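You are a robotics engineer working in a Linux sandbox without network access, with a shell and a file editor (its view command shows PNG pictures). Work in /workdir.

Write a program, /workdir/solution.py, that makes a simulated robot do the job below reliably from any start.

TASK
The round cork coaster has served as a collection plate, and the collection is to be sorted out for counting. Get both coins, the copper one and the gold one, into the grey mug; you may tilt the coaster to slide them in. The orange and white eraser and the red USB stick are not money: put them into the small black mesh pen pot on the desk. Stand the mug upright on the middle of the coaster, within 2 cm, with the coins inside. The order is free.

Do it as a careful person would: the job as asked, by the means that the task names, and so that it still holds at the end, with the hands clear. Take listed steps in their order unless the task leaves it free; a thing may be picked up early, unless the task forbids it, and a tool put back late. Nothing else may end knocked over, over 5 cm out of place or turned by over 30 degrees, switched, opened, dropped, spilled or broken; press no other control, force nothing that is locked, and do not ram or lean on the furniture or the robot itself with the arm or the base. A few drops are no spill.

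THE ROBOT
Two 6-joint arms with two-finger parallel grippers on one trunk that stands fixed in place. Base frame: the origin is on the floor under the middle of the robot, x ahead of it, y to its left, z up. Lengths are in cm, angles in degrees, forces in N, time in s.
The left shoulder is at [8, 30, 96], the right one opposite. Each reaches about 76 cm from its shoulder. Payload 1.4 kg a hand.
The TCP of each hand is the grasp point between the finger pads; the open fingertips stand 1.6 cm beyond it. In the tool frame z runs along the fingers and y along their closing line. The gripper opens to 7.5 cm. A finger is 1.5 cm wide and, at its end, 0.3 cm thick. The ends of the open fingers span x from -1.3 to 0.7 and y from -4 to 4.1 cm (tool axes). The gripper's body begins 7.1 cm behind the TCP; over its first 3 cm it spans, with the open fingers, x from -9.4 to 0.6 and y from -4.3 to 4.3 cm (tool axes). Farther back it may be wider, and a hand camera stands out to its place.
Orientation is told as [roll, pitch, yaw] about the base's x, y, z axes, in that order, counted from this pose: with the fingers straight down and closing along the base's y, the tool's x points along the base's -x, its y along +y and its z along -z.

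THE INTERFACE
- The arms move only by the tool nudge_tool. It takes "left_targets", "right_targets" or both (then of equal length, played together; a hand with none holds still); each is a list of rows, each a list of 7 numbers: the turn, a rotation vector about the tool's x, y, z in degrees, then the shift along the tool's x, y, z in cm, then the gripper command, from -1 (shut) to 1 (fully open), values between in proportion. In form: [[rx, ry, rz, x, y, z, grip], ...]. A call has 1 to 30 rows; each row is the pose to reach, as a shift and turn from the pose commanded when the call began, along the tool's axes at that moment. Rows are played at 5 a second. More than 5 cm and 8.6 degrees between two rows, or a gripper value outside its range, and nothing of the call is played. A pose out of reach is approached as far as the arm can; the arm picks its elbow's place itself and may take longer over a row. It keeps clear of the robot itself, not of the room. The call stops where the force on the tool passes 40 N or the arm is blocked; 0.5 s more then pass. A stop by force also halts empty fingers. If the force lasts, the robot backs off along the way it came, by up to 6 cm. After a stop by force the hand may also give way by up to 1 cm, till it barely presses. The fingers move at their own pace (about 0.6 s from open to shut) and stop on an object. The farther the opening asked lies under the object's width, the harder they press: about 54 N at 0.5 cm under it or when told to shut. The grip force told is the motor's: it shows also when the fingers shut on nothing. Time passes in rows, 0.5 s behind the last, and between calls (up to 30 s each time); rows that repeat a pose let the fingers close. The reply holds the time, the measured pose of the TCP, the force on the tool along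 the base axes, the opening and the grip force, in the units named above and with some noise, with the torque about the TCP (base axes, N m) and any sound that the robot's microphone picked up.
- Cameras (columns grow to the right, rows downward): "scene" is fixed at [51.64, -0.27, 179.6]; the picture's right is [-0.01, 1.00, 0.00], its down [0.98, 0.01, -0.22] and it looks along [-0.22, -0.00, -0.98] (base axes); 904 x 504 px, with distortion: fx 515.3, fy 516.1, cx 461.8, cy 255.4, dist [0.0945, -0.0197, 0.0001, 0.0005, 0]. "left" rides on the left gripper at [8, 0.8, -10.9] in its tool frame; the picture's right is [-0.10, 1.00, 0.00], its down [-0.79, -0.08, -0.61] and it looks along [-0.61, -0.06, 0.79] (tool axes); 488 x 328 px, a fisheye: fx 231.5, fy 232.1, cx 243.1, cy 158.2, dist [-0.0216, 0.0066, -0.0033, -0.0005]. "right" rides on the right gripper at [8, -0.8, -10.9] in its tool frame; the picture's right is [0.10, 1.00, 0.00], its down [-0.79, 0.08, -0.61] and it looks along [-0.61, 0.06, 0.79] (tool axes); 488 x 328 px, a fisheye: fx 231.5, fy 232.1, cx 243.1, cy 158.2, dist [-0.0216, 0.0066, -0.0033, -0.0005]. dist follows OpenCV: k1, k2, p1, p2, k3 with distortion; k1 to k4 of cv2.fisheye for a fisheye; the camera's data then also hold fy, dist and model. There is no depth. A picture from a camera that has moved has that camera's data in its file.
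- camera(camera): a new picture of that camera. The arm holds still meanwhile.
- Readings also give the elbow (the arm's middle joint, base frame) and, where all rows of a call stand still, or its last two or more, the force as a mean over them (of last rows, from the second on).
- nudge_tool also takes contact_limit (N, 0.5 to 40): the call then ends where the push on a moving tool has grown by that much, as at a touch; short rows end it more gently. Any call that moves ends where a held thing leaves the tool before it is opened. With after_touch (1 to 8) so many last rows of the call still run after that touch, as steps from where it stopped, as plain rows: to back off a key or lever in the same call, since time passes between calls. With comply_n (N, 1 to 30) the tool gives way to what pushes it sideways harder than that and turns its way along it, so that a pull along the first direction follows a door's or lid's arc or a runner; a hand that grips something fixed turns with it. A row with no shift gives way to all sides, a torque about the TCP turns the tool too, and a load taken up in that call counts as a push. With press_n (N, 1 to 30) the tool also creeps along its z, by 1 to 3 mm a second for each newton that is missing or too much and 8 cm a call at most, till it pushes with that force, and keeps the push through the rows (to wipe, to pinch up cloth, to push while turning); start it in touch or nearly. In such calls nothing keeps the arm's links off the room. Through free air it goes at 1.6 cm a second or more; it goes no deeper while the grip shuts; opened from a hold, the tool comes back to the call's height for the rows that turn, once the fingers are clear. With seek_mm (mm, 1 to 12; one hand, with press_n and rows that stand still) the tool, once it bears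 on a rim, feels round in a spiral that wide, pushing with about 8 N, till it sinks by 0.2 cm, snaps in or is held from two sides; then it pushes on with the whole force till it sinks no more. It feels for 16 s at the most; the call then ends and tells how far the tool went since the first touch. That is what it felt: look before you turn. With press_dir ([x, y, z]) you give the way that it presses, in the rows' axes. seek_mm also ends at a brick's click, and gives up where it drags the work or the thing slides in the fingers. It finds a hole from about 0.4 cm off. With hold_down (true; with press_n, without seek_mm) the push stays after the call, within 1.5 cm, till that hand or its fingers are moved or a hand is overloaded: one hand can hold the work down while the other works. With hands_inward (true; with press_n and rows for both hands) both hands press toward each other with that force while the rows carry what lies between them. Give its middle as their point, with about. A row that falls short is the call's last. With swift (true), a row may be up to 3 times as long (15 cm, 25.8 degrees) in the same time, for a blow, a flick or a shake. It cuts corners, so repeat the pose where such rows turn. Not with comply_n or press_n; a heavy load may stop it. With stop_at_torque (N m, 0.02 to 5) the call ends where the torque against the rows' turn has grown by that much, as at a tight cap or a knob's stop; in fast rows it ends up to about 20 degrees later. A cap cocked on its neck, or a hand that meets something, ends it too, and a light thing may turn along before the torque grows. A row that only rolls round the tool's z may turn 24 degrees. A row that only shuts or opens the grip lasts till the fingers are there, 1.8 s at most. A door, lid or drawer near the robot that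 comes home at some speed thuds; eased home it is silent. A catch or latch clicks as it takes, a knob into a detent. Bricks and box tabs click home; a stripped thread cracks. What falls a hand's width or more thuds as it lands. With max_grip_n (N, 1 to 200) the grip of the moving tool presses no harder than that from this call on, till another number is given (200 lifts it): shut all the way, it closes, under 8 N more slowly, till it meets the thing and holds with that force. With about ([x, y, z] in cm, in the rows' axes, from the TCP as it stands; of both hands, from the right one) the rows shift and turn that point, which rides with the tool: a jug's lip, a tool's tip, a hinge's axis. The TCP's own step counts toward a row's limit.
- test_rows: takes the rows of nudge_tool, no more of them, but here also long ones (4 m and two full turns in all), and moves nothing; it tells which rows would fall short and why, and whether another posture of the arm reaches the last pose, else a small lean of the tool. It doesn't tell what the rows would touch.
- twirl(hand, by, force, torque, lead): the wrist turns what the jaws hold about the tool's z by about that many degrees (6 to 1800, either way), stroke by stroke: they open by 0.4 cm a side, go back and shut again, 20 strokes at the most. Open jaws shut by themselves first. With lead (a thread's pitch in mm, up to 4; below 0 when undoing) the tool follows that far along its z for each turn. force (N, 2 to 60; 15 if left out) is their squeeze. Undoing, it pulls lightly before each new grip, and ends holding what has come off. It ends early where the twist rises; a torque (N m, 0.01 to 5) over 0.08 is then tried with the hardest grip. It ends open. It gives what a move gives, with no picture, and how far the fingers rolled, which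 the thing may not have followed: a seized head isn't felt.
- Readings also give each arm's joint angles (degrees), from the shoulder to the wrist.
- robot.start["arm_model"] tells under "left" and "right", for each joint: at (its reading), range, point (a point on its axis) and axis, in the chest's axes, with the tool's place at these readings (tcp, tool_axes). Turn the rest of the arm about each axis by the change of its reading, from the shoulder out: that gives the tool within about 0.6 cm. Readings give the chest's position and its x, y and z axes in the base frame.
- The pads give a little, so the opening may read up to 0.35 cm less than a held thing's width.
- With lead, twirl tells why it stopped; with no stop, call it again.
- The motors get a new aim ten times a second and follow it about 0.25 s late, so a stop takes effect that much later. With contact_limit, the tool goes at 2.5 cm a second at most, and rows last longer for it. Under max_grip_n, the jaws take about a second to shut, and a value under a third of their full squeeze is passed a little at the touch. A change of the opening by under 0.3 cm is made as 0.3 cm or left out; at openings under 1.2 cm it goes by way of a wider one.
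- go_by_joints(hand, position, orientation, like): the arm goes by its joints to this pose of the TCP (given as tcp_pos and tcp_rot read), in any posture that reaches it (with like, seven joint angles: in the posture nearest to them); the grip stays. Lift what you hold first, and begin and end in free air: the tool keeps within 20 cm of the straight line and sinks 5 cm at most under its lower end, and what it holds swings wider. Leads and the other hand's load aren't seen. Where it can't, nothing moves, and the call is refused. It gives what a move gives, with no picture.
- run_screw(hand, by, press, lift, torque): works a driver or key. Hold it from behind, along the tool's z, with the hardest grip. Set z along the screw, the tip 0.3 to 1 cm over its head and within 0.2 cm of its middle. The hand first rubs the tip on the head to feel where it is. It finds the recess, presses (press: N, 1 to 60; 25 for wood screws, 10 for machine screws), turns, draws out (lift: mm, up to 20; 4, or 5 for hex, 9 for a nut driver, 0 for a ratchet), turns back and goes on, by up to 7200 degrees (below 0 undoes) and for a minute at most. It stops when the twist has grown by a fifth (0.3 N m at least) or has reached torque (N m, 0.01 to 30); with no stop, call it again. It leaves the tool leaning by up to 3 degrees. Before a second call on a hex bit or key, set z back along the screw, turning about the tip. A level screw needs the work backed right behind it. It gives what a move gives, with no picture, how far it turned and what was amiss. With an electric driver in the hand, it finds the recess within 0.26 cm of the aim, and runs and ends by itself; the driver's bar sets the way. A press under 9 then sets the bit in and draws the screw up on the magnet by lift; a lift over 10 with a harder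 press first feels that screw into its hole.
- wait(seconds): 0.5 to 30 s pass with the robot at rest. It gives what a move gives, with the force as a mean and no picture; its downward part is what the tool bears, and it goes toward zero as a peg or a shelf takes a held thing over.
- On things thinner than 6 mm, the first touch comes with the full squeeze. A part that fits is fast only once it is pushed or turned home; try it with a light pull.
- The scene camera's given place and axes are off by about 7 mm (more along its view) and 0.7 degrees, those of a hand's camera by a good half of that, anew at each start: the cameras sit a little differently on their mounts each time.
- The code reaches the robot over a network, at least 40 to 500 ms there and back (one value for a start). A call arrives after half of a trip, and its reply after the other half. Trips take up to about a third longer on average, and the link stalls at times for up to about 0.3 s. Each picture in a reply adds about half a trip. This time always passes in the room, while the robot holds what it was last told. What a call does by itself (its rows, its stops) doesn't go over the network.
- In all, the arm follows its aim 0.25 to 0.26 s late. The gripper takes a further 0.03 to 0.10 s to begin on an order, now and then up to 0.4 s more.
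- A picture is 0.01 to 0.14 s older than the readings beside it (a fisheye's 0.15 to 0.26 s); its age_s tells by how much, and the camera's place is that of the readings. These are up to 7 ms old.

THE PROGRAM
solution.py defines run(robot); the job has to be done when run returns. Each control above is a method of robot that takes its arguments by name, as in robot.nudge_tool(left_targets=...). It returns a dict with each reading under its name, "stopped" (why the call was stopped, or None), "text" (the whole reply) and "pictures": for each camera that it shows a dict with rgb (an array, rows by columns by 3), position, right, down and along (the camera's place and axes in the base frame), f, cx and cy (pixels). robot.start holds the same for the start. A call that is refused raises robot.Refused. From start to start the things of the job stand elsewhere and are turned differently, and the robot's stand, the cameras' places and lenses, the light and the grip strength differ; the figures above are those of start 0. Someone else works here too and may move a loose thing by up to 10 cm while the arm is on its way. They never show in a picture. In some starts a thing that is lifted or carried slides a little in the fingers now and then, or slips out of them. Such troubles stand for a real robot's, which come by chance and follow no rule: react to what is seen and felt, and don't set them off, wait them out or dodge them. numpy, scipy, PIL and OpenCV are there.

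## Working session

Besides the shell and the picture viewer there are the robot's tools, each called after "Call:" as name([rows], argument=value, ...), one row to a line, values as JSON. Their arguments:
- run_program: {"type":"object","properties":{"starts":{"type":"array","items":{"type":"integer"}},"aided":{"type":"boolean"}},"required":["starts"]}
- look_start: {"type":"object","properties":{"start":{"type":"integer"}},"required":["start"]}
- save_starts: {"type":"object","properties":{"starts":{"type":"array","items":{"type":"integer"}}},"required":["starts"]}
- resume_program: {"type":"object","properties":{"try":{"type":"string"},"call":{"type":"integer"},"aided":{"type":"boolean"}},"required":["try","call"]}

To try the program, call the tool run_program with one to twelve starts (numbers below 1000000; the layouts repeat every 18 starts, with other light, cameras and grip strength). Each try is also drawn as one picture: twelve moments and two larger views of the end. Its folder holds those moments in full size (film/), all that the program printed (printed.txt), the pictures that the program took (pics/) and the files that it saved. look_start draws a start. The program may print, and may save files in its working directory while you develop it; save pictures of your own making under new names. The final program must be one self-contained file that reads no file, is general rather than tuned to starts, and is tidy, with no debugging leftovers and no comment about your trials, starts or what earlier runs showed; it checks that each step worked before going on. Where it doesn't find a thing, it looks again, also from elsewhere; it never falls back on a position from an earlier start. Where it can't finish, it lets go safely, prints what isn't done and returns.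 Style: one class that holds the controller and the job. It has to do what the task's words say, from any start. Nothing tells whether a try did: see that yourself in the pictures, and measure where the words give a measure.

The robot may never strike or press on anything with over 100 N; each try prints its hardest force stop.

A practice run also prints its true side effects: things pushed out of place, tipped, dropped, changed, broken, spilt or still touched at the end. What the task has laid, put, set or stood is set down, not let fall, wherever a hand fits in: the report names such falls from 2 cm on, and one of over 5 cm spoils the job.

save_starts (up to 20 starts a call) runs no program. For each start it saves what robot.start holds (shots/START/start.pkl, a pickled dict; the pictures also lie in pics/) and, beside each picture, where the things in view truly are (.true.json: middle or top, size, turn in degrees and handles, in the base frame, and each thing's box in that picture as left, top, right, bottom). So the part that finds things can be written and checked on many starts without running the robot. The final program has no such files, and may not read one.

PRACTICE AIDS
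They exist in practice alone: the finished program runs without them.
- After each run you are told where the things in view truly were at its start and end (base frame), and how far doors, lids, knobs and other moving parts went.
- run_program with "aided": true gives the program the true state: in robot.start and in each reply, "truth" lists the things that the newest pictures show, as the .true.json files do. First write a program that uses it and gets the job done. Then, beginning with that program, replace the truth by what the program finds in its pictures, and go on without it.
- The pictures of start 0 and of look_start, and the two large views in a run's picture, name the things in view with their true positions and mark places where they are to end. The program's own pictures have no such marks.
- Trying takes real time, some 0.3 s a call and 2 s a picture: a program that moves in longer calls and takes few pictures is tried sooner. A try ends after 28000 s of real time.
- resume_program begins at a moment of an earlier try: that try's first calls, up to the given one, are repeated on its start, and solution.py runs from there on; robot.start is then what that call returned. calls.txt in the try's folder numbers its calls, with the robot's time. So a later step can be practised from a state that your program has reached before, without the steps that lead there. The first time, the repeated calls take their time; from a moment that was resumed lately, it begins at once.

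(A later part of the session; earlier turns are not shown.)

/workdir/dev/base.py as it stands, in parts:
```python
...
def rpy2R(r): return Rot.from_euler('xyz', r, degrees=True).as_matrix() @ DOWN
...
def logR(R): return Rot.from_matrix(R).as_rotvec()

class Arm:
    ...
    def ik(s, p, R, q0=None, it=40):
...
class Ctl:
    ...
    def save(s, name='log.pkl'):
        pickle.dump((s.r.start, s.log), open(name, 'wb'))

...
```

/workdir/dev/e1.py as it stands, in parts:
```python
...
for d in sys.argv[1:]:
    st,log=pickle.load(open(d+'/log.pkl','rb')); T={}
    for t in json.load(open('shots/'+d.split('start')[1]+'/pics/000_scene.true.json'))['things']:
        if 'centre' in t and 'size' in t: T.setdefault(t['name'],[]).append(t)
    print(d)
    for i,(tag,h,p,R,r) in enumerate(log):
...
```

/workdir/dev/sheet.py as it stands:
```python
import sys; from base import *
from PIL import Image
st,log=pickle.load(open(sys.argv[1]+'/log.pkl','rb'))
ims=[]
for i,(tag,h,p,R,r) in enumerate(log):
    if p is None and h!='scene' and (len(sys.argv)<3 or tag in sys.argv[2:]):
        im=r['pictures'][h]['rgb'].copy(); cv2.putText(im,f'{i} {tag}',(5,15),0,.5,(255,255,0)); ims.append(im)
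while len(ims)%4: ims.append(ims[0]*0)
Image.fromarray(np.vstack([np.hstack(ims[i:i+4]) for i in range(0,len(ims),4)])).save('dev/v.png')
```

```bash
cd /workdir && python3 - <<'E'
import json
for s in range(18):
    T={}
    for f in ('scene','left','right'):
      for k in (s,s+18,s+36):
        for t in json.load(open(f'shots/{k}/pics/000_{f}.true.json'))['things']:
            if t['name'] in ('coaster','mug','pen pot','eraser','red usb stick','coin'):
                T.setdefault(t['name'],set()).add((tuple(t.get('centre',t.get('top'))[:2]),t['yaw']))
    print(s,{k[:4]:sorted(v) for k,v in T.items()})
E
```

```text
0 {'coin': [((25.5, 22.7), 102.0), ((26.4, 18.8), 102.0)], 'mug': [((39.4, -7.4), -45.0)], 'eras': [((58.2, -8.7), -150.0)], 'pen ': [((58.1, -23.3), -119.0)], 'red ': [((45.9, -15.6), 143.0)], 'coas': [((25.5, 20.6), 102.0)]}
1 {'coin': [((25.3, 18.2), 50.0), ((27.8, 21.3), 50.0)], 'mug': [((43.9, 0.5), -45.0)], 'eras': [((58.2, 2.1), -128.0)], 'pen ': [((60.2, -22.7), -22.0)], 'red ': [((49.4, -12.0), 143.0)], 'coas': [((26.2, 20.1), 50.0)]}
2 {'coin': [((46.4, 21.2), 32.0), ((49.8, 23.3), 32.0)], 'mug': [((45.7, 1.8), -90.0)], 'eras': [((58.6, -4.2), 167.0)], 'pen ': [((50.1, -20.5), 143.0)], 'red ': [((46.5, -8.5), 98.0)], 'coas': [((47.8, 22.7), 32.0)]}
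3 {'coin': [((22.1, 1.2), -144.0), ((25.4, 3.6), -144.0)], 'mug': [((41.2, -4.3), -45.0)], 'eras': [((50.6, -7.1), -142.0)], 'pen ': [((61.9, -24.1), 95.0)], 'red ': [((45.9, -22.6), 143.0)], 'coas': [((24.0, 2.0), -144.0)]}
4 {'coin': [((29.8, 14.5), 7.0), ((33.7, 15.0), 7.0)], 'mug': [((44.8, 3.6), -45.0)], 'eras': [((60.2, -0.8), -25.0)], 'pen ': [((56.5, -11.7), -111.0)], 'red ': [((45.9, -8.5), 143.0)], 'coas': [((31.7, 15.3), 7.0)]}
5 {'coin': [((25.5, 9.5), -148.0), ((28.9, 11.7), -148.0)], 'mug': [((39.1, -5.7), -45.0)], 'eras': [((54.0, -1.1), 173.0)], 'pen ': [((60.8, -20.1), -69.0)], 'red ': [((45.9, -15.6), 143.0)], 'coas': [((27.4, 10.2), -148.0)]}
6 {'coin': [((23.1, 23.1), -22.0), ((26.8, 21.6), -22.0)], 'mug': [((39.0, -2.5), -45.0)], 'eras': [((56.6, -7.7), 60.0)], 'pen ': [((59.8, -20.0), -61.0)], 'red ': [((45.9, -15.6), 143.0)], 'coas': [((25.2, 22.8), -22.0)]}
7 {'coin': [((25.1, -3.5), 21.0), ((28.8, -2.1), 21.0)], 'mug': [((38.7, 3.0), -45.0)], 'eras': [((58.2, -12.2), -2.0)], 'pen ': [((59.3, -28.9), -12.0)], 'red ': [((45.9, -22.6), 143.0)], 'coas': [((26.8, -2.3), 21.0)]}
8 {'coin': [((33.9, 0.1), 8.0), ((37.8, 0.6), 8.0)], 'mug': [((46.5, -8.5), -45.0)], 'eras': [((60.7, -7.1), 46.0)], 'pen ': [((61.9, -30.1), -97.0)], 'red ': [((49.4, -19.1), 143.0)], 'coas': [((35.8, 0.8), 8.0)]}
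9 {'coin': [((22.0, -7.5), -1.0), ((26.0, -7.5), -1.0)], 'mug': [((35.4, -28.2), -90.0)], 'eras': [((38.1, -58.9), -88.0)], 'pen ': [((30.9, -50.2), -92.0)], 'red ': [((21.5, -48.5), 98.0)], 'coas': [((24.0, -7.0), -1.0)]}
10 {'coin': [((26.6, 14.0), 6.0), ((30.6, 14.4), 6.0)], 'mug': [((43.3, -1.4), -45.0)], 'eras': [((60.3, -3.6), 135.0)], 'pen ': [((53.2, -21.8), 125.0)], 'red ': [((45.9, -15.6), 143.0)], 'coas': [((28.6, 14.7), 6.0)]}
11 {'coin': [((23.0, 22.4), -124.0), ((25.2, 25.8), -124.0)], 'mug': [((37.8, 7.1), -45.0)], 'eras': [((52.7, 2.5), 159.0)], 'pen ': [((56.7, -11.3), 162.0)], 'red ': [((42.4, -12.0), 143.0)], 'coas': [((24.5, 23.8), -124.0)]}
12 {'coin': [((32.1, 8.2), 141.0), ((35.2, 5.6), 141.0)], 'mug': [((47.6, 0.4), -45.0)], 'eras': [((51.8, -10.2), 94.0)], 'pen ': [((61.4, -14.4), -51.0)], 'red ': [((42.4, -12.0), 143.0)], 'coas': [((33.4, 6.5), 141.0)]}
13 {'coin': [((23.8, 11.3), -172.0), ((27.7, 11.9), -172.0)], 'mug': [((36.9, -5.5), -45.0)], 'eras': [((51.9, 0.6), 110.0)], 'pen ': [((61.4, -12.7), -133.0)], 'red ': [((45.9, -15.6), 143.0)], 'coas': [((25.8, 11.1), -172.0)]}
14 {'coin': [((19.8, 10.4), -155.0), ((23.5, 12.1), -155.0)], 'mug': [((40.4, -3.5), -45.0)], 'eras': [((54.8, 1.9), -55.0)], 'pen ': [((63.2, -25.6), 110.0)], 'red ': [((49.4, -19.1), 143.0)], 'coas': [((21.8, 10.8), -155.0)]}
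15 {'coin': [((26.1, -2.0), -50.0), ((28.7, -5.0), -50.0)], 'mug': [((39.9, 0.5), -45.0)], 'eras': [((52.0, -6.4), -89.0)], 'pen ': [((53.2, -24.5), 95.0)], 'red ': [((42.4, -19.1), 143.0)], 'coas': [((27.8, -3.2), -50.0)]}
16 {'coin': [((25.7, 12.3), 106.0), ((26.9, 8.5), 106.0)], 'mug': [((39.1, -3.6), -45.0)], 'eras': [((54.3, -7.2), -52.0)], 'pen ': [((57.3, -18.8), -88.0)], 'red ': [((42.4, -19.1), 143.0)], 'coas': [((25.8, 10.3), 106.0)]}
17 {'coin': [((29.9, 16.8), -148.0), ((33.3, 18.9), -148.0)], 'mug': [((40.2, -3.4), -45.0)], 'eras': [((61.2, -6.7), -45.0)], 'pen ': [((62.9, -21.8), 176.0)], 'red ': [((49.4, -19.1), 143.0)], 'coas': [((31.8, 17.4), -148.0)]}
```

```bash
cd /workdir && cat > dev/tr.py <<'E'
import json, numpy as np
def layout(s):
    T={}
    for f in ('scene','left','right'):
      for k in (s%18,s%18+18,s%18+36):
        for t in json.load(open(f'/workdir/shots/{k}/pics/000_{f}.true.json'))['things']:
            if t['name']=='coaster' and 'top' in t: t=dict(t,centre=t['top'][:2]+[75.3],size=[10,10,.6])
            if 'centre' in t and 'size' in t and not any(u['centre'][:2]==t['centre'][:2] for u in T.get(t['name'],[])): T.setdefault(t['name'],[]).append(t)
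    return T
def places(s):
    T=layout(s); m=T['mug'][0]; y=np.radians(m['yaw'])
    return dict(coaster=np.array(T['coaster'][0]['centre'][:2]),mug=np.array(m['centre'][:2])-1.9*np.array([np.cos(y),np.sin(y)]),pot=np.array(T['pen pot'][0]['centre'][:2]),
      eraser=np.array(T['eraser'][0]['centre'][:2]),stick=np.array(T['red usb stick'][0]['centre'][:2]),coins=np.array([c['centre'][:2] for c in T['coin']]),
      eraser_yaw=T['eraser'][0]['yaw'],stick_yaw=T['red usb stick'][0]['yaw']+90,handle=m['yaw'])
E
python3 - <<'E'
import re
s=open('/workdir/dev/e1.py').read()
a=s.index("    st,log=pickle.load(open(d+"); b=s.index("    print(d)")
s=s[:a]+"    st,log=pickle.load(open(d+'/log.pkl','rb')); import tr; T=tr.layout(int(d.split('start')[1]))\n"+s[b:]
open('/workdir/dev/e1.py','w').write(s)
E
time python3 dev/e1.py runs/008_start8 runs/008_start10 runs/008_start11
```

```text
runs/008_start8
2 l [30. 14. 90.] [  0.  -0. -34.] dp [ 0.5  0.1 -0.1] E [ 0.1  1.2 -0. ] Etool [0.6 1.1 0. ] 0.06 [72, 29, 12, 2]
4 l [34. 12. 90.] [-0. -0. 12.] dp [0.3 0.1 0.2] E [ 0.9  1.7 -0.1] Etool [-1.2  1.4  0.1] 0.15 [120, 120, 9, 23]
6 l [34. 12. 90.] [ -0.   0. -77.] dp [0.3 0.1 0.1] E [0.6 1.3 0.1] Etool [ 1.1  0.9 -0.1] 0.09 [120, 0, 10, 0]
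8 l [44. 10. 90.] [ -0.  -6. -28.] dp [ 0.1  0.4 -0.3] E [-0.5  1.2 -0.2] Etool [1.  0.8 0.1] 0.25 [120, 66, 36, 4]
10 l [44. 10. 90.] [  0. -25. -28.] dp [ 0.3  0.1 -0.1] E [ 1.5  1.8 -0.4] Etool [-0.2  2.3  0.6] 0.38 [93, 97, 53, 16]
12 l [50.  0. 90.] [ -0. -21. -34.] dp [ 0.3  0.9 -0.4] E [2.  3.1 0.1] Etool [-0.   3.7 -0.1] 0.27 [0, 120, 31, 1]
14 l [50.  0. 90.] [ -0. -20.   6.] dp [ 0.4  0.8 -0.3] E [ 1.6  1.2 -1.4] Etool [-1.2  1.1  1.9] 0.19 [0, 97, 33, 22]
16 l [44. 10. 89.] [  0.  -5. -28.] dp [ 0.1  0.4 -0.3] E [-0.4  1.2 -0.1] Etool [1.  0.9 0. ] 0.25 [120, 62, 34, 3]
20 r [ 46. -12.  90.] [-0. -6. 24.] dp [-0.2 -0.2  0.2] E [-1.1  1.3 -5.5] Etool [1.1 1.7 5.4] 0.28 [120, 112, 54, 32]
22 r [ 46. -12.  90.] [ -0. -24.  24.] dp [-0.5 -0.3 -0.1] E [-0.1  2.5 -5.6] Etool [1.5 2.4 5.4] 0.22 [83, 100, 50, 32]
24 r [ 46. -12.  90.] [-0. -5. 74.] dp [-0.3 -0.4  0.3] E [-2.   2.7 -5.9] Etool [-1.5  2.6  6.1] 0.25 [88, 84, 44, 25]
26 r [ 46. -12.  89.] [ -0.  -4. -25.] dp [ 0.1  0.2 -0.1] E [-1.2  1.3 -2.6] Etool [1.9 0.7 2.4] 0.33 [0, 120, 26, 24]
28 r [ 55. -10.  91.] [ -0. -26.  22.] dp [-0.6  0.2 -0. ] E [-0.5  1.  -3.7] Etool [1.7 1.1 3.3] 0.12 [0, 63, 54, 0]
30 r [ 55. -10.  90.] [ -0. -25.  52.] dp [-0.6 -0.3 -0.3] E [-0.5  3.6 -5.2] Etool [-0.1  2.6  5.8] 0.25 [77, 120, 41, 0]
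32 r [40. -0. 90.] [  0. -10.  42.] dp [-0.1 -0.5 -0.1] E [-1.5  1.2 -5.1] Etool [1.1 1.9 5. ] 0.41 [108, 120, 49, 33]
34 r [ 46. -12.  90.] [ 0. -6. 24.] dp [-0.3  0.1  0.2] E [-1.2  1.4 -4.9] Etool [1.  1.8 4.9] 0.23 [120, 111, 54, 33]
runs/008_start10
2 l [30. 14. 90.] [  0.  -0. -34.] dp [ 0.1 -0.9  0.1] E [ 1.5 -1.6 -0.8] Etool [-2.2 -0.5  0.8] 0.17 [120, 120, 34, 0]
4 l [34. 12. 90.] [-0. -0. 12.] dp [ 0.1 -0.8 -0.2] E [ 1.  -1.6 -1.2] Etool [-0.6 -1.8  1.2] 0.11 [87, 89, 0, 31]
6 l [34. 12. 90.] [ -0.   0. -77.] dp [-0.  -0.7 -0.1] E [ 1. -2. -1.] Etool [-2.2  0.5  1. ] 0.16 [120, 76, 53, 17]
8 l [44. 10. 90.] [ -0.  -6. -28.] dp [-0.4 -0.8 -0.8] E [-0.8 -1.4  0.8] Etool [-0.1 -1.6 -0.8] 0.32 [0, 86, 43, 25]
10 l [44. 10. 90.] [ -0. -25. -28.] dp [-0.3 -0.6  0.2] E [ 1.7 -1.5 -0.8] Etool [-1.7 -0.5  1.7] 0.14 [0, 120, 43, 12]
12 l [50. -0. 91.] [  0. -21. -34.] dp [-0.3 -0.2  0.1] E [-0.2 -3.  -1.3] Etool [-0.9 -2.6  1.7] 0.3 [0, 70, 45, 34]
14 l [50.  0. 91.] [ -0. -20.   6.] dp [-0.2 -0.5  0.2] E [-0.2 -2.5 -0.9] Etool [ 0.7 -2.5  0.7] 0.24 [0, 46, 48, 27]
16 l [44. 10. 89.] [  0.  -5. -28.] dp [-0.2 -0.6 -0. ] E [ 1.7 -1.  -1. ] Etool [-1.9 -0.1  1.1] 0.18 [0, 94, 43, 17]
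20 r [ 46. -12.  90.] [-0. -6. 24.] dp [ 0.1  1.1 -0.8] E [ 3.9 -2.  -1.1] Etool [-2.6 -3.4  1.3] 0.33 [120, 120, 54, 32]
22 r [ 46. -12.  90.] [  0. -25.  24.] dp [ 0.3  1.2 -0.2] E [ 3.6 -1.8 -0.1] Etool [-2.3 -3.2  1.2] 0.3 [58, 120, 54, 6]
24 r [ 46. -12.  90.] [-0. -5. 74.] dp [-0.6  0.8 -0.7] E [ 4.1 -2.1 -1.6] Etool [ 1.  -4.5  1.5] 0.4 [90, 55, 34, 31]
26 r [ 46. -12.  90.] [ -0.  -5. -25.] dp [ 0.7  0.8 -0.7] E [ 2.7 -1.7 -0.2] Etool [-3.2 -0.4  0.5] 0.18 [0, 71, 37, 29]
28 r [ 55. -10.  90.] [ -0. -25.  22.] dp [0.2 0.9 0.1] E [ 2.3 -2.3 -0.1] Etool [-1.1 -3.   0.7] 0.11 [0, 62, 54, 0]
30 r [ 55. -10.  90.] [ -0. -25.  52.] dp [-0.2  1.1 -0. ] E [ 3.4 -2.  -0.3] Etool [-0.3 -3.9  0.5] 0.33 [83, 120, 54, 0]
32 r [40. -0. 90.] [  0. -10.  42.] dp [-0.4  1.3 -0.8] E [ 4.1 -0.9 -0.9] Etool [-2.3 -3.4  1.3] 0.36 [120, 103, 54, 20]
34 r [ 46. -12.  90.] [ 0. -6. 24.] dp [ 0.2  1.  -0.8] E [ 3.8 -1.9 -1.2] Etool [-2.6 -3.2  1.4] 0.32 [120, 120, 54, 31]
runs/008_start11
2 l [30. 14. 90.] [ -0.  -1. -33.] dp [0.1 3.4 0.1] E [-8.   6.  -9.6] Etool [10.2  0.6  9.4] 1.3 [5, 12, 42, 19]
4 l [34. 12. 90.] [-0.  0. 12.] dp [-0.   1.6  0.2] E [4.6 5.5 0.9] Etool [-5.7  4.5 -0.9] 0.28 [84, 104, 0, 32]
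6 l [34. 12. 90.] [ -0.   0. -77.] dp [-0.7 -1.  -2.3] E [-9.1  1.  -2.2] Etool [ 3.  -8.6  2.3] 0.36 [0, 2, 27, 14]
8 l [44. 10. 90.] [ -0.  -6. -28.] dp [-0.5  1.7  0.3] E [5.6 2.9 1.4] Etool [-3.7  5.2 -1.1] 0.21 [0, 119, 54, 33]
10 l [44. 10. 90.] [  0. -24. -28.] dp [ 0.6  0.4 -0.4] E [-8.5 10.9 -8.1] Etool [14.8  5.6  2.3] 1.18 [0, 9, 20, 26]
12 l [50.  0. 91.] [  0. -21. -34.] dp [0. 0. 0.] E [ 0. -0. -0.] Etool [-0. -0.  0.] nan [0, 0, 0, 0]
14 l [52. -1. 91.] [ -5. -25.   7.] dp [0. 0. 0.] E [-0.  0.  0.] Etool [ 0.  0. -0.] nan [0, 0, 0, 0]
16 l [44. 10. 89.] [  0.  -3. -27.] dp [0.5 1.1 1.5] E [5.4 1.7 1.2] Etool [-4.  4. -1.] 0.17 [0, 119, 54, 31]
20 r [ 46. -12.  90.] [ 0. -5. 24.] dp [-0.3  0.1  0. ] E [ 0.9 -0.3 -5.1] Etool [-0.2 -0.6  5.2] 0.52 [55, 120, 37, 33]
22 r [ 46. -12.  90.] [  0. -25.  24.] dp [-0.5  0.3  0.4] E [ 0.7 -0.  -4.5] Etool [ 1.4 -0.3  4.4] 0.12 [0, 120, 54, 13]
24 r [ 46. -12.  90.] [-0. -6. 74.] dp [-0.5 -0.4  0.2] E [ 0.3  0.1 -5.4] Etool [ 0.3 -0.3  5.4] 0.29 [81, 19, 54, 35]
26 r [ 46. -12.  89.] [ -0.  -4. -25.] dp [-2.6  6.5  1.6] E [-19.1 -10.4  -9.9] Etool [ 13.6 -17.5   8.9] 0.36 [0, 0, 54, 35]
28 r [ 55. -10.  90.] [ -0. -25.  22.] dp [-0.  -0.4 -0.1] E [ 3.4  1.2 -3. ] Etool [-2.  -0.1  4.3] 0.23 [0, 0, 54, 0]
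30 r [ 55. -10.  90.] [ -0. -25.  52.] dp [-1.   0.2  0.6] E [ 0.1  0.3 -5.2] Etool [1.9 0.1 4.8] 0.1 [4, 116, 54, 0]
32 r [40. -0. 89.] [  0. -10.  42.] dp [-0.4  0.2 -0.6] E [ 1.   0.7 -4.8] Etool [-0.4 -0.1  4.9] 0.29 [120, 92, 32, 15]
34 r [ 46. -12.  90.] [ 0. -6. 24.] dp [-0.3  0.3  0. ] E [ 1.  -0.4 -4.8] Etool [-0.2 -0.8  4.9] 0.49 [56, 120, 40, 32]
numpy/_core/fromnumeric.py:3860: RuntimeWarning: Mean of empty slice.
  return _methods._mean(a, axis=axis, dtype=dtype,
numpy/_core/_methods.py:144: RuntimeWarning: invalid value encountered in scalar divide
  ret = ret.dtype.type(ret / rcount)

real	0m46.711s
user	0m46.832s
sys	0m0.068s
```

```bash
cd /workdir && python3 dev/sheet.py runs/008_start11 && cut -c1-200 runs/008_start11/out.txt | head -12; tail -5 runs/008_start11/printed.txt
```

```text
up left t 1.0 cmd [39.77 30.25 91.58] err [-0.02  0.06 -0.08] [0.1 0.7 0.1] F [4.5, -0.9, 0.1] open 7.5 0.0 stop None []
cal left t 2.9 cmd [30. 14. 90.] err [0.24 0.13 0.35] [-0.7 -0.9  0.6] F [1.9, -0.7, 2.0] open 7.5 0.1 stop None []
cal left t 5.2 cmd [34. 12. 90.] err [-0.19  0.02  0.07] [-0.2 -0.  -0.5] F [-6.3, 2.7, -0.8] open 7.5 0.0 stop None []
cal left t 8.7 cmd [34. 12. 90.] err [ 0.06 -0.02 -0.28] [0.2 0.2 0.7] F [4.0, -3.0, 0.3] open 7.5 0.0 stop None []
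cal left t 11.1 cmd [44. 10. 90.] err [-0.04 -0.21  0.28] [-0.4 -0.3 -0.7] F [-5.2, 4.1, 0.2] open 7.5 0.1 stop None []
cal left t 12.6 cmd [44. 10. 90.] err [-0.05 -0.06 -0.27] [ 0.8  0.7 -0.2] F [5.0, -3.3, 1.4] open 7.5 0.1 stop None []
cal left t 14.3 cmd [50.  0. 90.] err [0.21 0.08 0.67] [-0.7 -1.   0.2] F [-11.9, 8.3, -3.4] open 7.5 0.0 stop None []
cal left t 16.4 cmd [50.  0. 90.] err [ 2.04 -1.36  1.02] [-3.8 -5.1 -0.4] F [-6.3, 6.2, -4.7] open 7.5 0.1 stop None []
cal left t 18.4 cmd [44. 10. 90.] err [-0.36  0.19 -0.54] [0.9 1.7 0.3] F [8.8, -5.5, 1.7] open 7.5 0.0 stop None []
home left t 20.5 cmd [39.77 30.25 91.58] err [0.19 0.06 0.05] [ 0.3 -0.  -0. ] F [5.2, -0.3, 0.8] open 7.5 0.1 stop None []
up right t 21.5 cmd [ 39.68 -29.95  91.45] err [ 0.13  0.09 -0.2 ] [-0.3  0.3  0.1] F [5.2, -0.2, -0.2] open 7.5 0.0 stop None []
cal right t 23.2 cmd [ 46. -12.  90.] err [-0.05 -0.14  0.17] [ 0.3 -0.3 -0.3] F [-9.5, -4.8, -2.2] open 7.5 0.1 stop None []
```

View /workdir/dev/v.png

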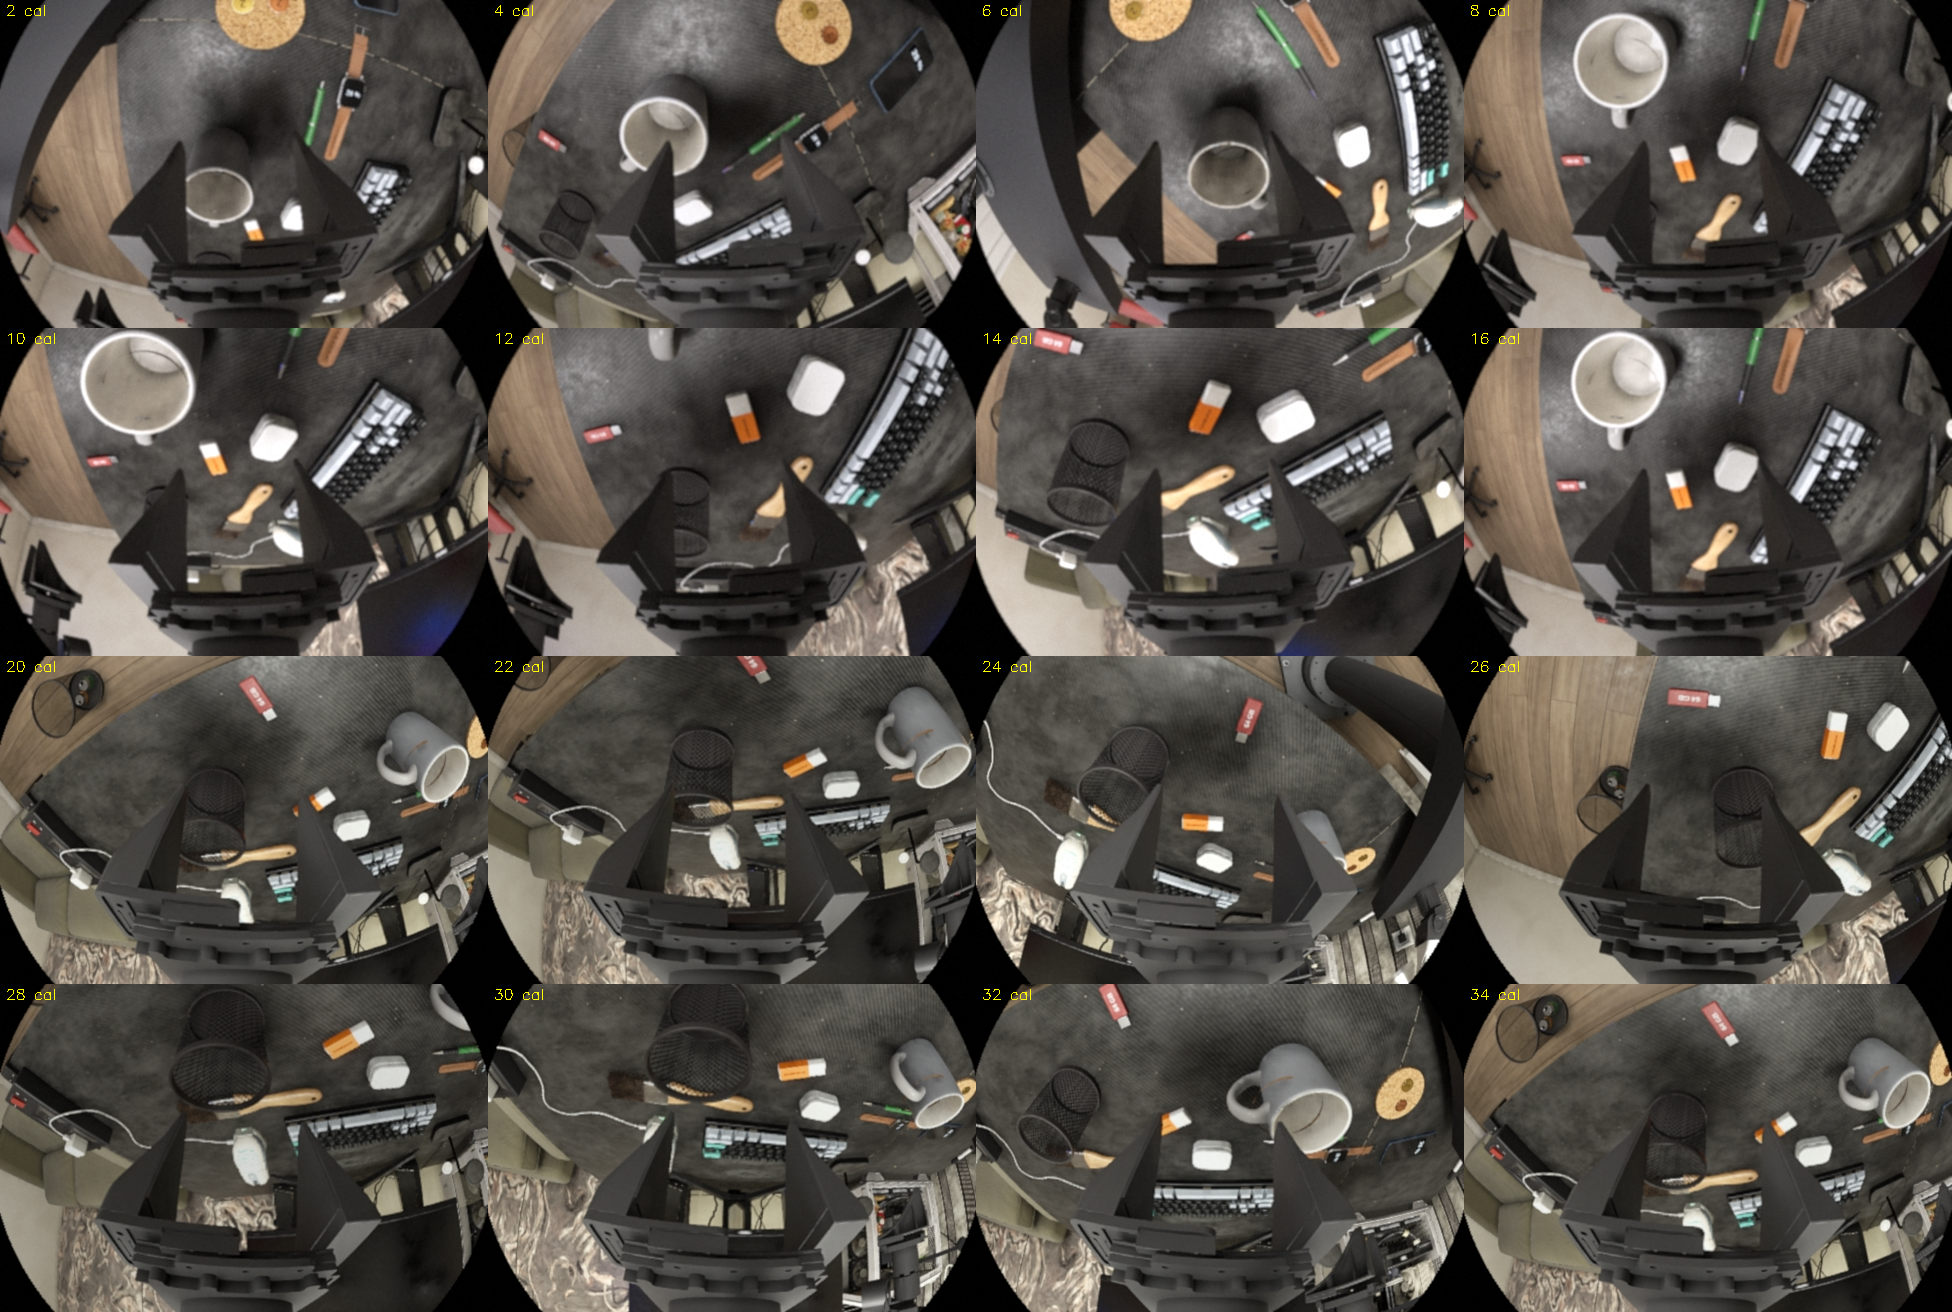

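```bash
cd /workdir && python3 - <<'E'
import sys; sys.path.insert(0,'dev')
from base import *
for s in (11,10):
  st,log=pickle.load(open(f'runs/008_start{s}/log.pkl','rb'))
  A=Arm(st,'left')
  for i in (9,11,13,15):
    tag,h,p,R,r=log[i]
    q=np.radians(np.array(r['left_joint angles'])[A.idx])
    print(s,i,np.degrees(q).round(1),np.degrees(A.ik(p,R,q)[0]).round(1), r['left_ft_torque'])
  print(log[13][4]['text'][:600])
print(st['arm_model']['left'])
print(st['arm_model']['right'])
E
```

```text
11 9 [28.  24.2 94.7 37.  90.4 -0.1] [27.8 23.2 95.7 36.1 90.  -0. ] [0.06, 0.03, -0.03]
11 11 [34.1 55.9 39.1 63.8 89.9  0. ] [34.3 57.3 37.6 65.  90.   0. ] [0.01, -0.04, 0.09]
11 13 [ 35.2  64.1  23.   71.2 102.7  38.9] [ 35.4  64.6  23.2  76.9 103.   39.3] [-0.45, -0.72, -0.06]
11 15 [27.7 44.2 62.3 70.4 90.1  0.4] [27.7 43.  62.9 69.1 90.   0. ] [0.05, 0.01, 0.08]
clock: 16.4
left_tcp_pos: [52.04, -1.36, 91.02]
left_tcp_rot: [-4.7, -24.6, 7.1]
left_wrist_force: [-6.3, 6.2, -4.7]
left_ft_torque: [-0.45, -0.72, -0.06]
left_opening: 7.5
left_gripper_force: 0.1
left_joint angles: [35.2, 64.1, 0.0, 23.0, 71.2, 102.7, 38.9]
left_elbow: [27.01, 15.2, 107.51]
right_tcp_pos: [39.68, -29.94, 88.45]
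right_tcp_rot: [-0.3, 0.0, 0.6]
right_wrist_force: [-0.7, -0.4, -0.4]
right_ft_torque: [-0.02, 0.0, -0.01]
right_opening: 7.5
right_gripper_force: 0.1
right_joint angles: [0.3, 26.7, 0.0, 93.4, 59.9, 90.3, -0.3]
right_elbow: [19.91, -29.9, 119.59]
left joints allow a t
10 9 [27.8 24.  95.2 36.2 89.7  0. ] [27.8 23.3 95.7 36.1 90.  -0. ] [0.0, 0.07, 0.04]
10 11 [34.4 58.  35.1 66.3 90.2  0.1] [34.3 57.4 37.6 65.1 90.  -0. ] [-0.06, -0.04, -0.03]
10 13 [ 35.3  65.3  20.5  78.3 102.8  39. ] [ 35.4  65.1  22.3  77.4 103.   39.3] [-0.04, 0.09, -0.07]
10 15 [27.9 44.1 62.4 68.4 90.3  0.1] [27.8 43.  62.9 69.  90.  -0. ] [0.04, -0.04, 0.08]
clock: 19.5
left_tcp_pos: [50.09, 0.02, 90.52]
left_tcp_rot: [-0.4, -20.3, 5.6]
left_wrist_force: [-0.6, 0.7, 0.6]
left_ft_torque: [-0.04, 0.09, -0.07]
left_opening: 7.5
left_gripper_force: 0.1
left_joint angles: [35.3, 65.3, 0.0, 20.5, 78.3, 102.8, 39.0]
left_elbow: [27.2, 14.99, 106.99]
right_tcp_pos: [39.44, -29.94, 88.42]
right_tcp_rot: [-0.3, 0.7, 0.6]
right_wrist_force: [0.4, -0.2, 0.1]
right_ft_torque: [-0.02, 0.02, -0.02]
right_opening: 7.5
right_gripper_force: 0.1
right_joint angles: [0.3, 26.9, 0.0, 93.3, 60.5, 90.3, -0.3]
right_elbow: [19.91, -29.89, 119.51]
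left joints allow a turn
{'at': [0.16, 26.63, 0.0, 93.23, 60.24, 90.29, -0.28], 'range': [[-148.0, 173.0], [-88.0, 118.0], [0.0, 0.0], [2.0, 175.0], [-88.0, 88.0], [2.0, 178.0], [-118.0, 118.0]], 'point': [[6.0, 30.0, -4.09], [8.0, 29.99, 0.0], [8.0, 29.99, 0.0], [19.83, 29.96, 23.6], [44.07, 29.89, 16.61], [48.01, 29.88, 9.2], [44.05, 29.91, 5.68]], 'axis': [[0.0, 0.0, -1.0], [0.0028, 1.0, 0.0], [0.0, 0.0, 0.0], [0.0028, 1.0, 0.0], [0.0028, 1.0, 0.0], [1.0, -0.0028, -0.0016], [0.0016, -0.0051, 1.0]], 'slides': [False, False, False, False, False, False, False], 'tcp': [39.63, 30.01, -7.41], 'tool_axes': [[-1.0, 0.0077, 0.0016], [0.0077, 1.0, 0.0051], [-0.0016, 0.0051, -1.0]]}
{'at': [0.26, 26.88, 0.0, 93.33, 60.49, 90.33, -0.3], 'range': [[-148.0, 173.0], [-88.0, 118.0], [0.0, 0.0], [2.0, 175.0], [-88.0, 88.0], [2.0, 178.0], [-118.0, 118.0]], 'point': [[6.0, -30.0, -4.09], [8.0, -29.99, 0.0], [8.0, -29.99, 0.0], [19.94, -29.93, 23.55], [44.13, -29.82, 16.41], [47.99, -29.81, 8.96], [43.99, -29.85, 5.48]], 'axis': [[0.0, 0.0, 1.0], [-0.0045, 1.0, 0.0], [0.0, 0.0, 0.0], [-0.0045, 1.0, 0.0], [-0.0045, 1.0, 0.0], [-0.9999, -0.0045, 0.0121], [-0.0121, -0.0058, -0.9999]], 'slides': [False, False, False, False, False, False, False], 'tcp': [39.44, -29.97, -7.57], 'tool_axes': [[-0.9999, -0.0099, 0.0122], [-0.0099, 0.9999, -0.0057], [-0.0121, -0.0058, -0.9999]]}
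```

```bash
cd /workdir && python3 - <<'E'
import sys; sys.path.insert(0,'dev')
from base import *
import glob
for d in sorted(glob.glob('runs/00[5-8]*')):
  st,log=pickle.load(open(d+'/log.pkl','rb'))
  M={}
  for h in ('left','right'):
    pic=st['pictures'][h]; R=rpy2R(st[h+'_tcp_rot']); M[h]=(R.T@(pic['position']-np.array(st[h+'_tcp_pos'])),R.T@np.array([pic['right'],pic['down'],pic['along']]).T)
  out=[]
  for i,(tag,h,p,R,r) in enumerate(log):
    if p is None and h!='scene' and 'reading' in r:
        pic=r['pictures'][h]; Rc=np.array([pic['right'],pic['down'],pic['along']]).T@M[h][1].T; P=pic['position']-Rc@M[h][0]
        e=np.linalg.norm(P-r['reading'][h+'_tcp_pos']); 
        if e>.15: out.append((i,tag,round(e,2),np.degrees(logR(Rc@rpy2R(r['reading'][h+'_tcp_rot']).T)).round(1)))
  print(d,out)
  big=[(i,tag,np.round(np.array(r[h+'_tcp_pos'])-p,1),r[h+'_ft_torque']) for i,(tag,h,p,R,r) in enumerate(log) if p is not None and np.linalg.norm(np.array(r[h+'_tcp_pos'])-p)>1 and not r['stopped']]
  print('   big',big)
E
```

```text
runs/005_start0 [(84, 'eraser', np.float64(0.29), array([-0.2,  0.3,  0.1])), (87, 'pen pot', np.float64(0.27), array([ 0.1, -0.4, -0.1]))]
   big [(59, 'down', array([ 0.1, -0.1,  1.1]), [-0.05, -0.04, 0.01]), (60, 'down', array([ 0.1, -0.1,  1.3]), [-0.02, -0.02, 0.04]), (65, 'zero', array([0.1, 0. , 2.5]), [0.04, 0.08, -0.03]), (66, 'up', array([-0.3,  0.1,  2.1]), [0.0, -0.04, -0.04]), (67, 'mug', array([-0. ,  0.1,  3. ]), [-0.03, 0.05, 0.01]), (69, 'mug', array([-0. ,  0.1,  2.2]), [0.01, 0.05, -0.02]), (71, 'mug', array([0.1, 0.2, 2.4]), [0.01, 0.07, 0.05]), (73, 'up', array([-0. ,  0.2,  2. ]), [-0.09, -0.01, -0.01]), (74, 'home', array([0.2, 0. , 2.3]), [0.03, -0.02, 0.07]), (83, 'eraser', array([0.5, 0.2, 0.9]), [0.02, -0.04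, -0.02]), (85, 'up', array([ 0.1,  0.1, -2.5]), [0.04, -0.05, 0.01]), (86, 'pen pot', array([ 0. , -0.1, -3.5]), [-0.02, -0.04, -0.08]), (88, 'pen pot', array([-0.2, -0.1, -3.2]), [-0.02, 0.07, -0.01]), (90, 'pen pot', array([ 0.1, -0. , -1.6]), [0.17, 0.09, 0.08]), (92, 'up', array([-0.2, -0.1, -2.5]), [0.07, -0.06, 0.04])]
runs/006_start0 [(75, 'eraser', np.float64(0.18), array([-0. ,  0.1,  0.2]))]
   big [(16, 'mug', array([-11.3,  24. ,   0.5]), [-0.01, 0.02, -0.01]), (17, 'open', array([-11.3,  24. ,   0.5]), [0.01, 0.01, -0.02]), (19, 'lift', array([-11. ,  23.8,   0.1]), [-0.01, -0.05, 0.01]), (20, 'over', array([-12. ,  12.6,   7.5]), [-0.02, 0.05, 0.08]), (21, 'near', array([-11.8,  12.5,  18.3]), [0.0, 0.0, 0.03]), (23, 'near', array([-11.8,  12.5,  19.2]), [0.01, 0.03, 0.02]), (24, 'settle', array([-22. ,  24.1,  34.3]), [0.0, 0.01, -0.02]), (25, 'settle', array([-32.3,  35.7,  49.4]), [0.02, -0.02, 0.0]), (26, 'touch', array([-32.3,  35.7,  51.9]), [0.0, 0.01, 0.02]), (33, 'lift', array([-0. ,  0. ,  3.2]), [0.06, 0.04, 0.04]), (34, 'mug', array([-22. ,  36.5,   3.6]), [-0.03, 0.01, -0.02]), (36, 'mug', array([-22. ,  36.5,   3.6]), [-0.03, -0.02, 0.02]), (37, 'in', array([-21.8,  36.3,  14.6]), [0.01, 0.0, -0.03]), (42, 'lift', array([ 0. , -0.1,  2.4]), [0.03, 0.04, -0.06]), (43, 'home', array([-0.3,  0.4,  2.3]), [0.09, -0.08, -0.05]), (63, 'lift', array([-0.3,  0.5, -1.2]), [-0.01, -0.05, 0.05]), (66, 'eraser', array([0.5, 0.3, 1.3]), [-0.06, 0.07, -0.07]), (68, 'settle', array([0.2, 0.3, 1.1]), [-0.03, 0.11, -0.01])]
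runs/007_start0 []
   big [(50, 'touch', array([-0.1,  0.1,  2.9]), [0.04, 0.07, 0.02]), (60, 'touch', array([ 0.1, -0.1,  1. ]), [-0.03, 0.05, -0.06]), (65, 'touch', array([-0.1, -0.3,  2.7]), [-0.01, 0.0, 0.0]), (75, 'touch', array([0.1, 0.1, 1.1]), [0.01, 0.06, 0.05])]
runs/007_start17 []
   big []
runs/007_start4 []
   big []
runs/008_start10 [(12, 'cal', np.float64(0.17), array([-0.2, -0.2, -0. ]))]
   big []
runs/008_start11 [(12, 'cal', np.float64(0.2), array([-0.2, -0.2, -0.1])), (14, 'cal', np.float64(0.3), array([-0.3, -0.5,  0.1])), (16, 'cal', np.float64(0.36), array([0.1, 0.1, 0. ])), (34, 'cal', np.float64(0.21), array([-0.1,  0.1, -0.2]))]
   big [(13, 'cal', array([ 2. , -1.4,  1. ]), [-0.45, -0.72, -0.06])]
runs/008_start8 [(12, 'cal', np.float64(0.16), array([-0.2, -0.1, -0.1]))]
   big []
```

View /workdir/runs/008_start11/film.png

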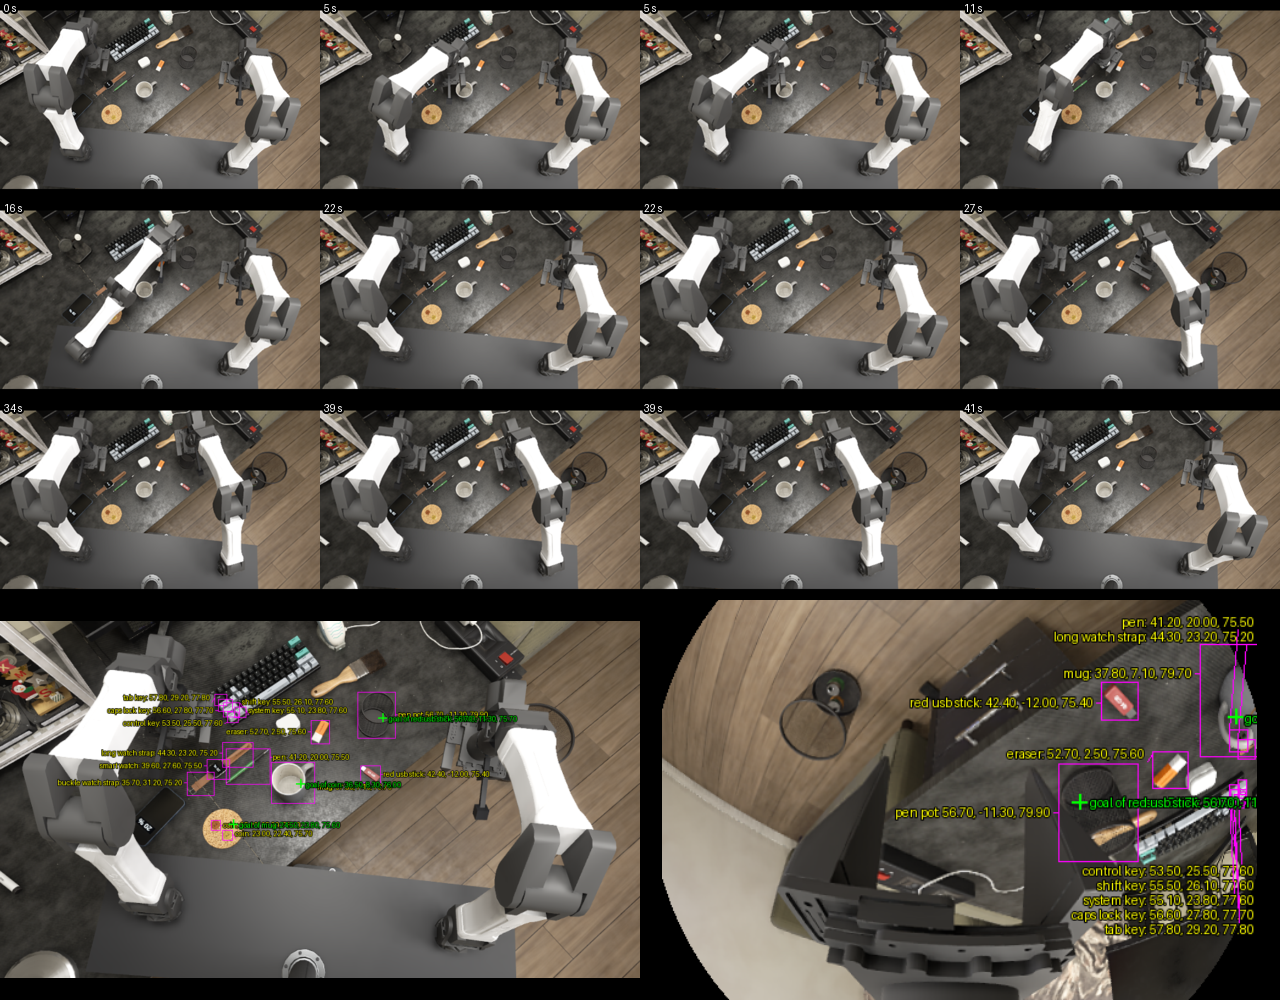

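```bash
cd /workdir && python3 - <<'E'
import sys; sys.path.insert(0,'dev')
from base import *
from PIL import Image
ims=[]
for d in ('runs/007_start0','runs/007_start4','runs/007_start17'):
  st,log=pickle.load(open(d+'/log.pkl','rb'))
  L=[(i,tag,r) for i,(tag,h,p,R,r) in enumerate(log) if p is None and h!='scene']
  print(d,[(i,t,r['reading']['left_opening']) for i,t,r in L][:12])
  for i,t,r in L[:3]:
    im=r['pictures']['left']['rgb']; ims.append(cv2.resize(im[20:280,90:400],None,fx=2,fy=2,interpolation=cv2.INTER_CUBIC))
Image.fromarray(np.vstack([np.hstack(ims[i:i+3]) for i in (0,3,6)])).save('dev/v.png')
E
```

```text
runs/007_start0 [(9, 'coin', 2.28), (14, 'coin', 2.28), (24, 'coin', 2.32), (29, 'coin', 2.32), (39, 'coin', 2.36), (44, 'coin', 2.36), (54, 'coin', 0.0), (59, 'coin', 0.0), (69, 'coin', 0.0), (74, 'coin', 0.0), (83, 'coin', 2.28), (88, 'coin', 2.28)]
runs/007_start4 [(9, 'coin', 2.26), (14, 'coin', 2.26), (24, 'coin', 2.34), (29, 'coin', 2.34), (39, 'coin', 0.0), (44, 'coin', 0.0), (54, 'coin', 0.0), (59, 'coin', 0.0), (69, 'coin', 0.0), (74, 'coin', 0.0), (84, 'coin', 2.26), (89, 'coin', 2.26)]
runs/007_start17 [(9, 'coin', 2.29), (14, 'coin', 2.29), (24, 'coin', 2.34), (29, 'coin', 2.34), (39, 'coin', 2.34), (44, 'coin', 2.34), (54, 'coin', 0.0), (59, 'coin', 0.0), (69, 'coin', 0.0), (74, 'coin', 0.0), (84, 'coin', 2.29), (89, 'coin', 2.29)]
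```

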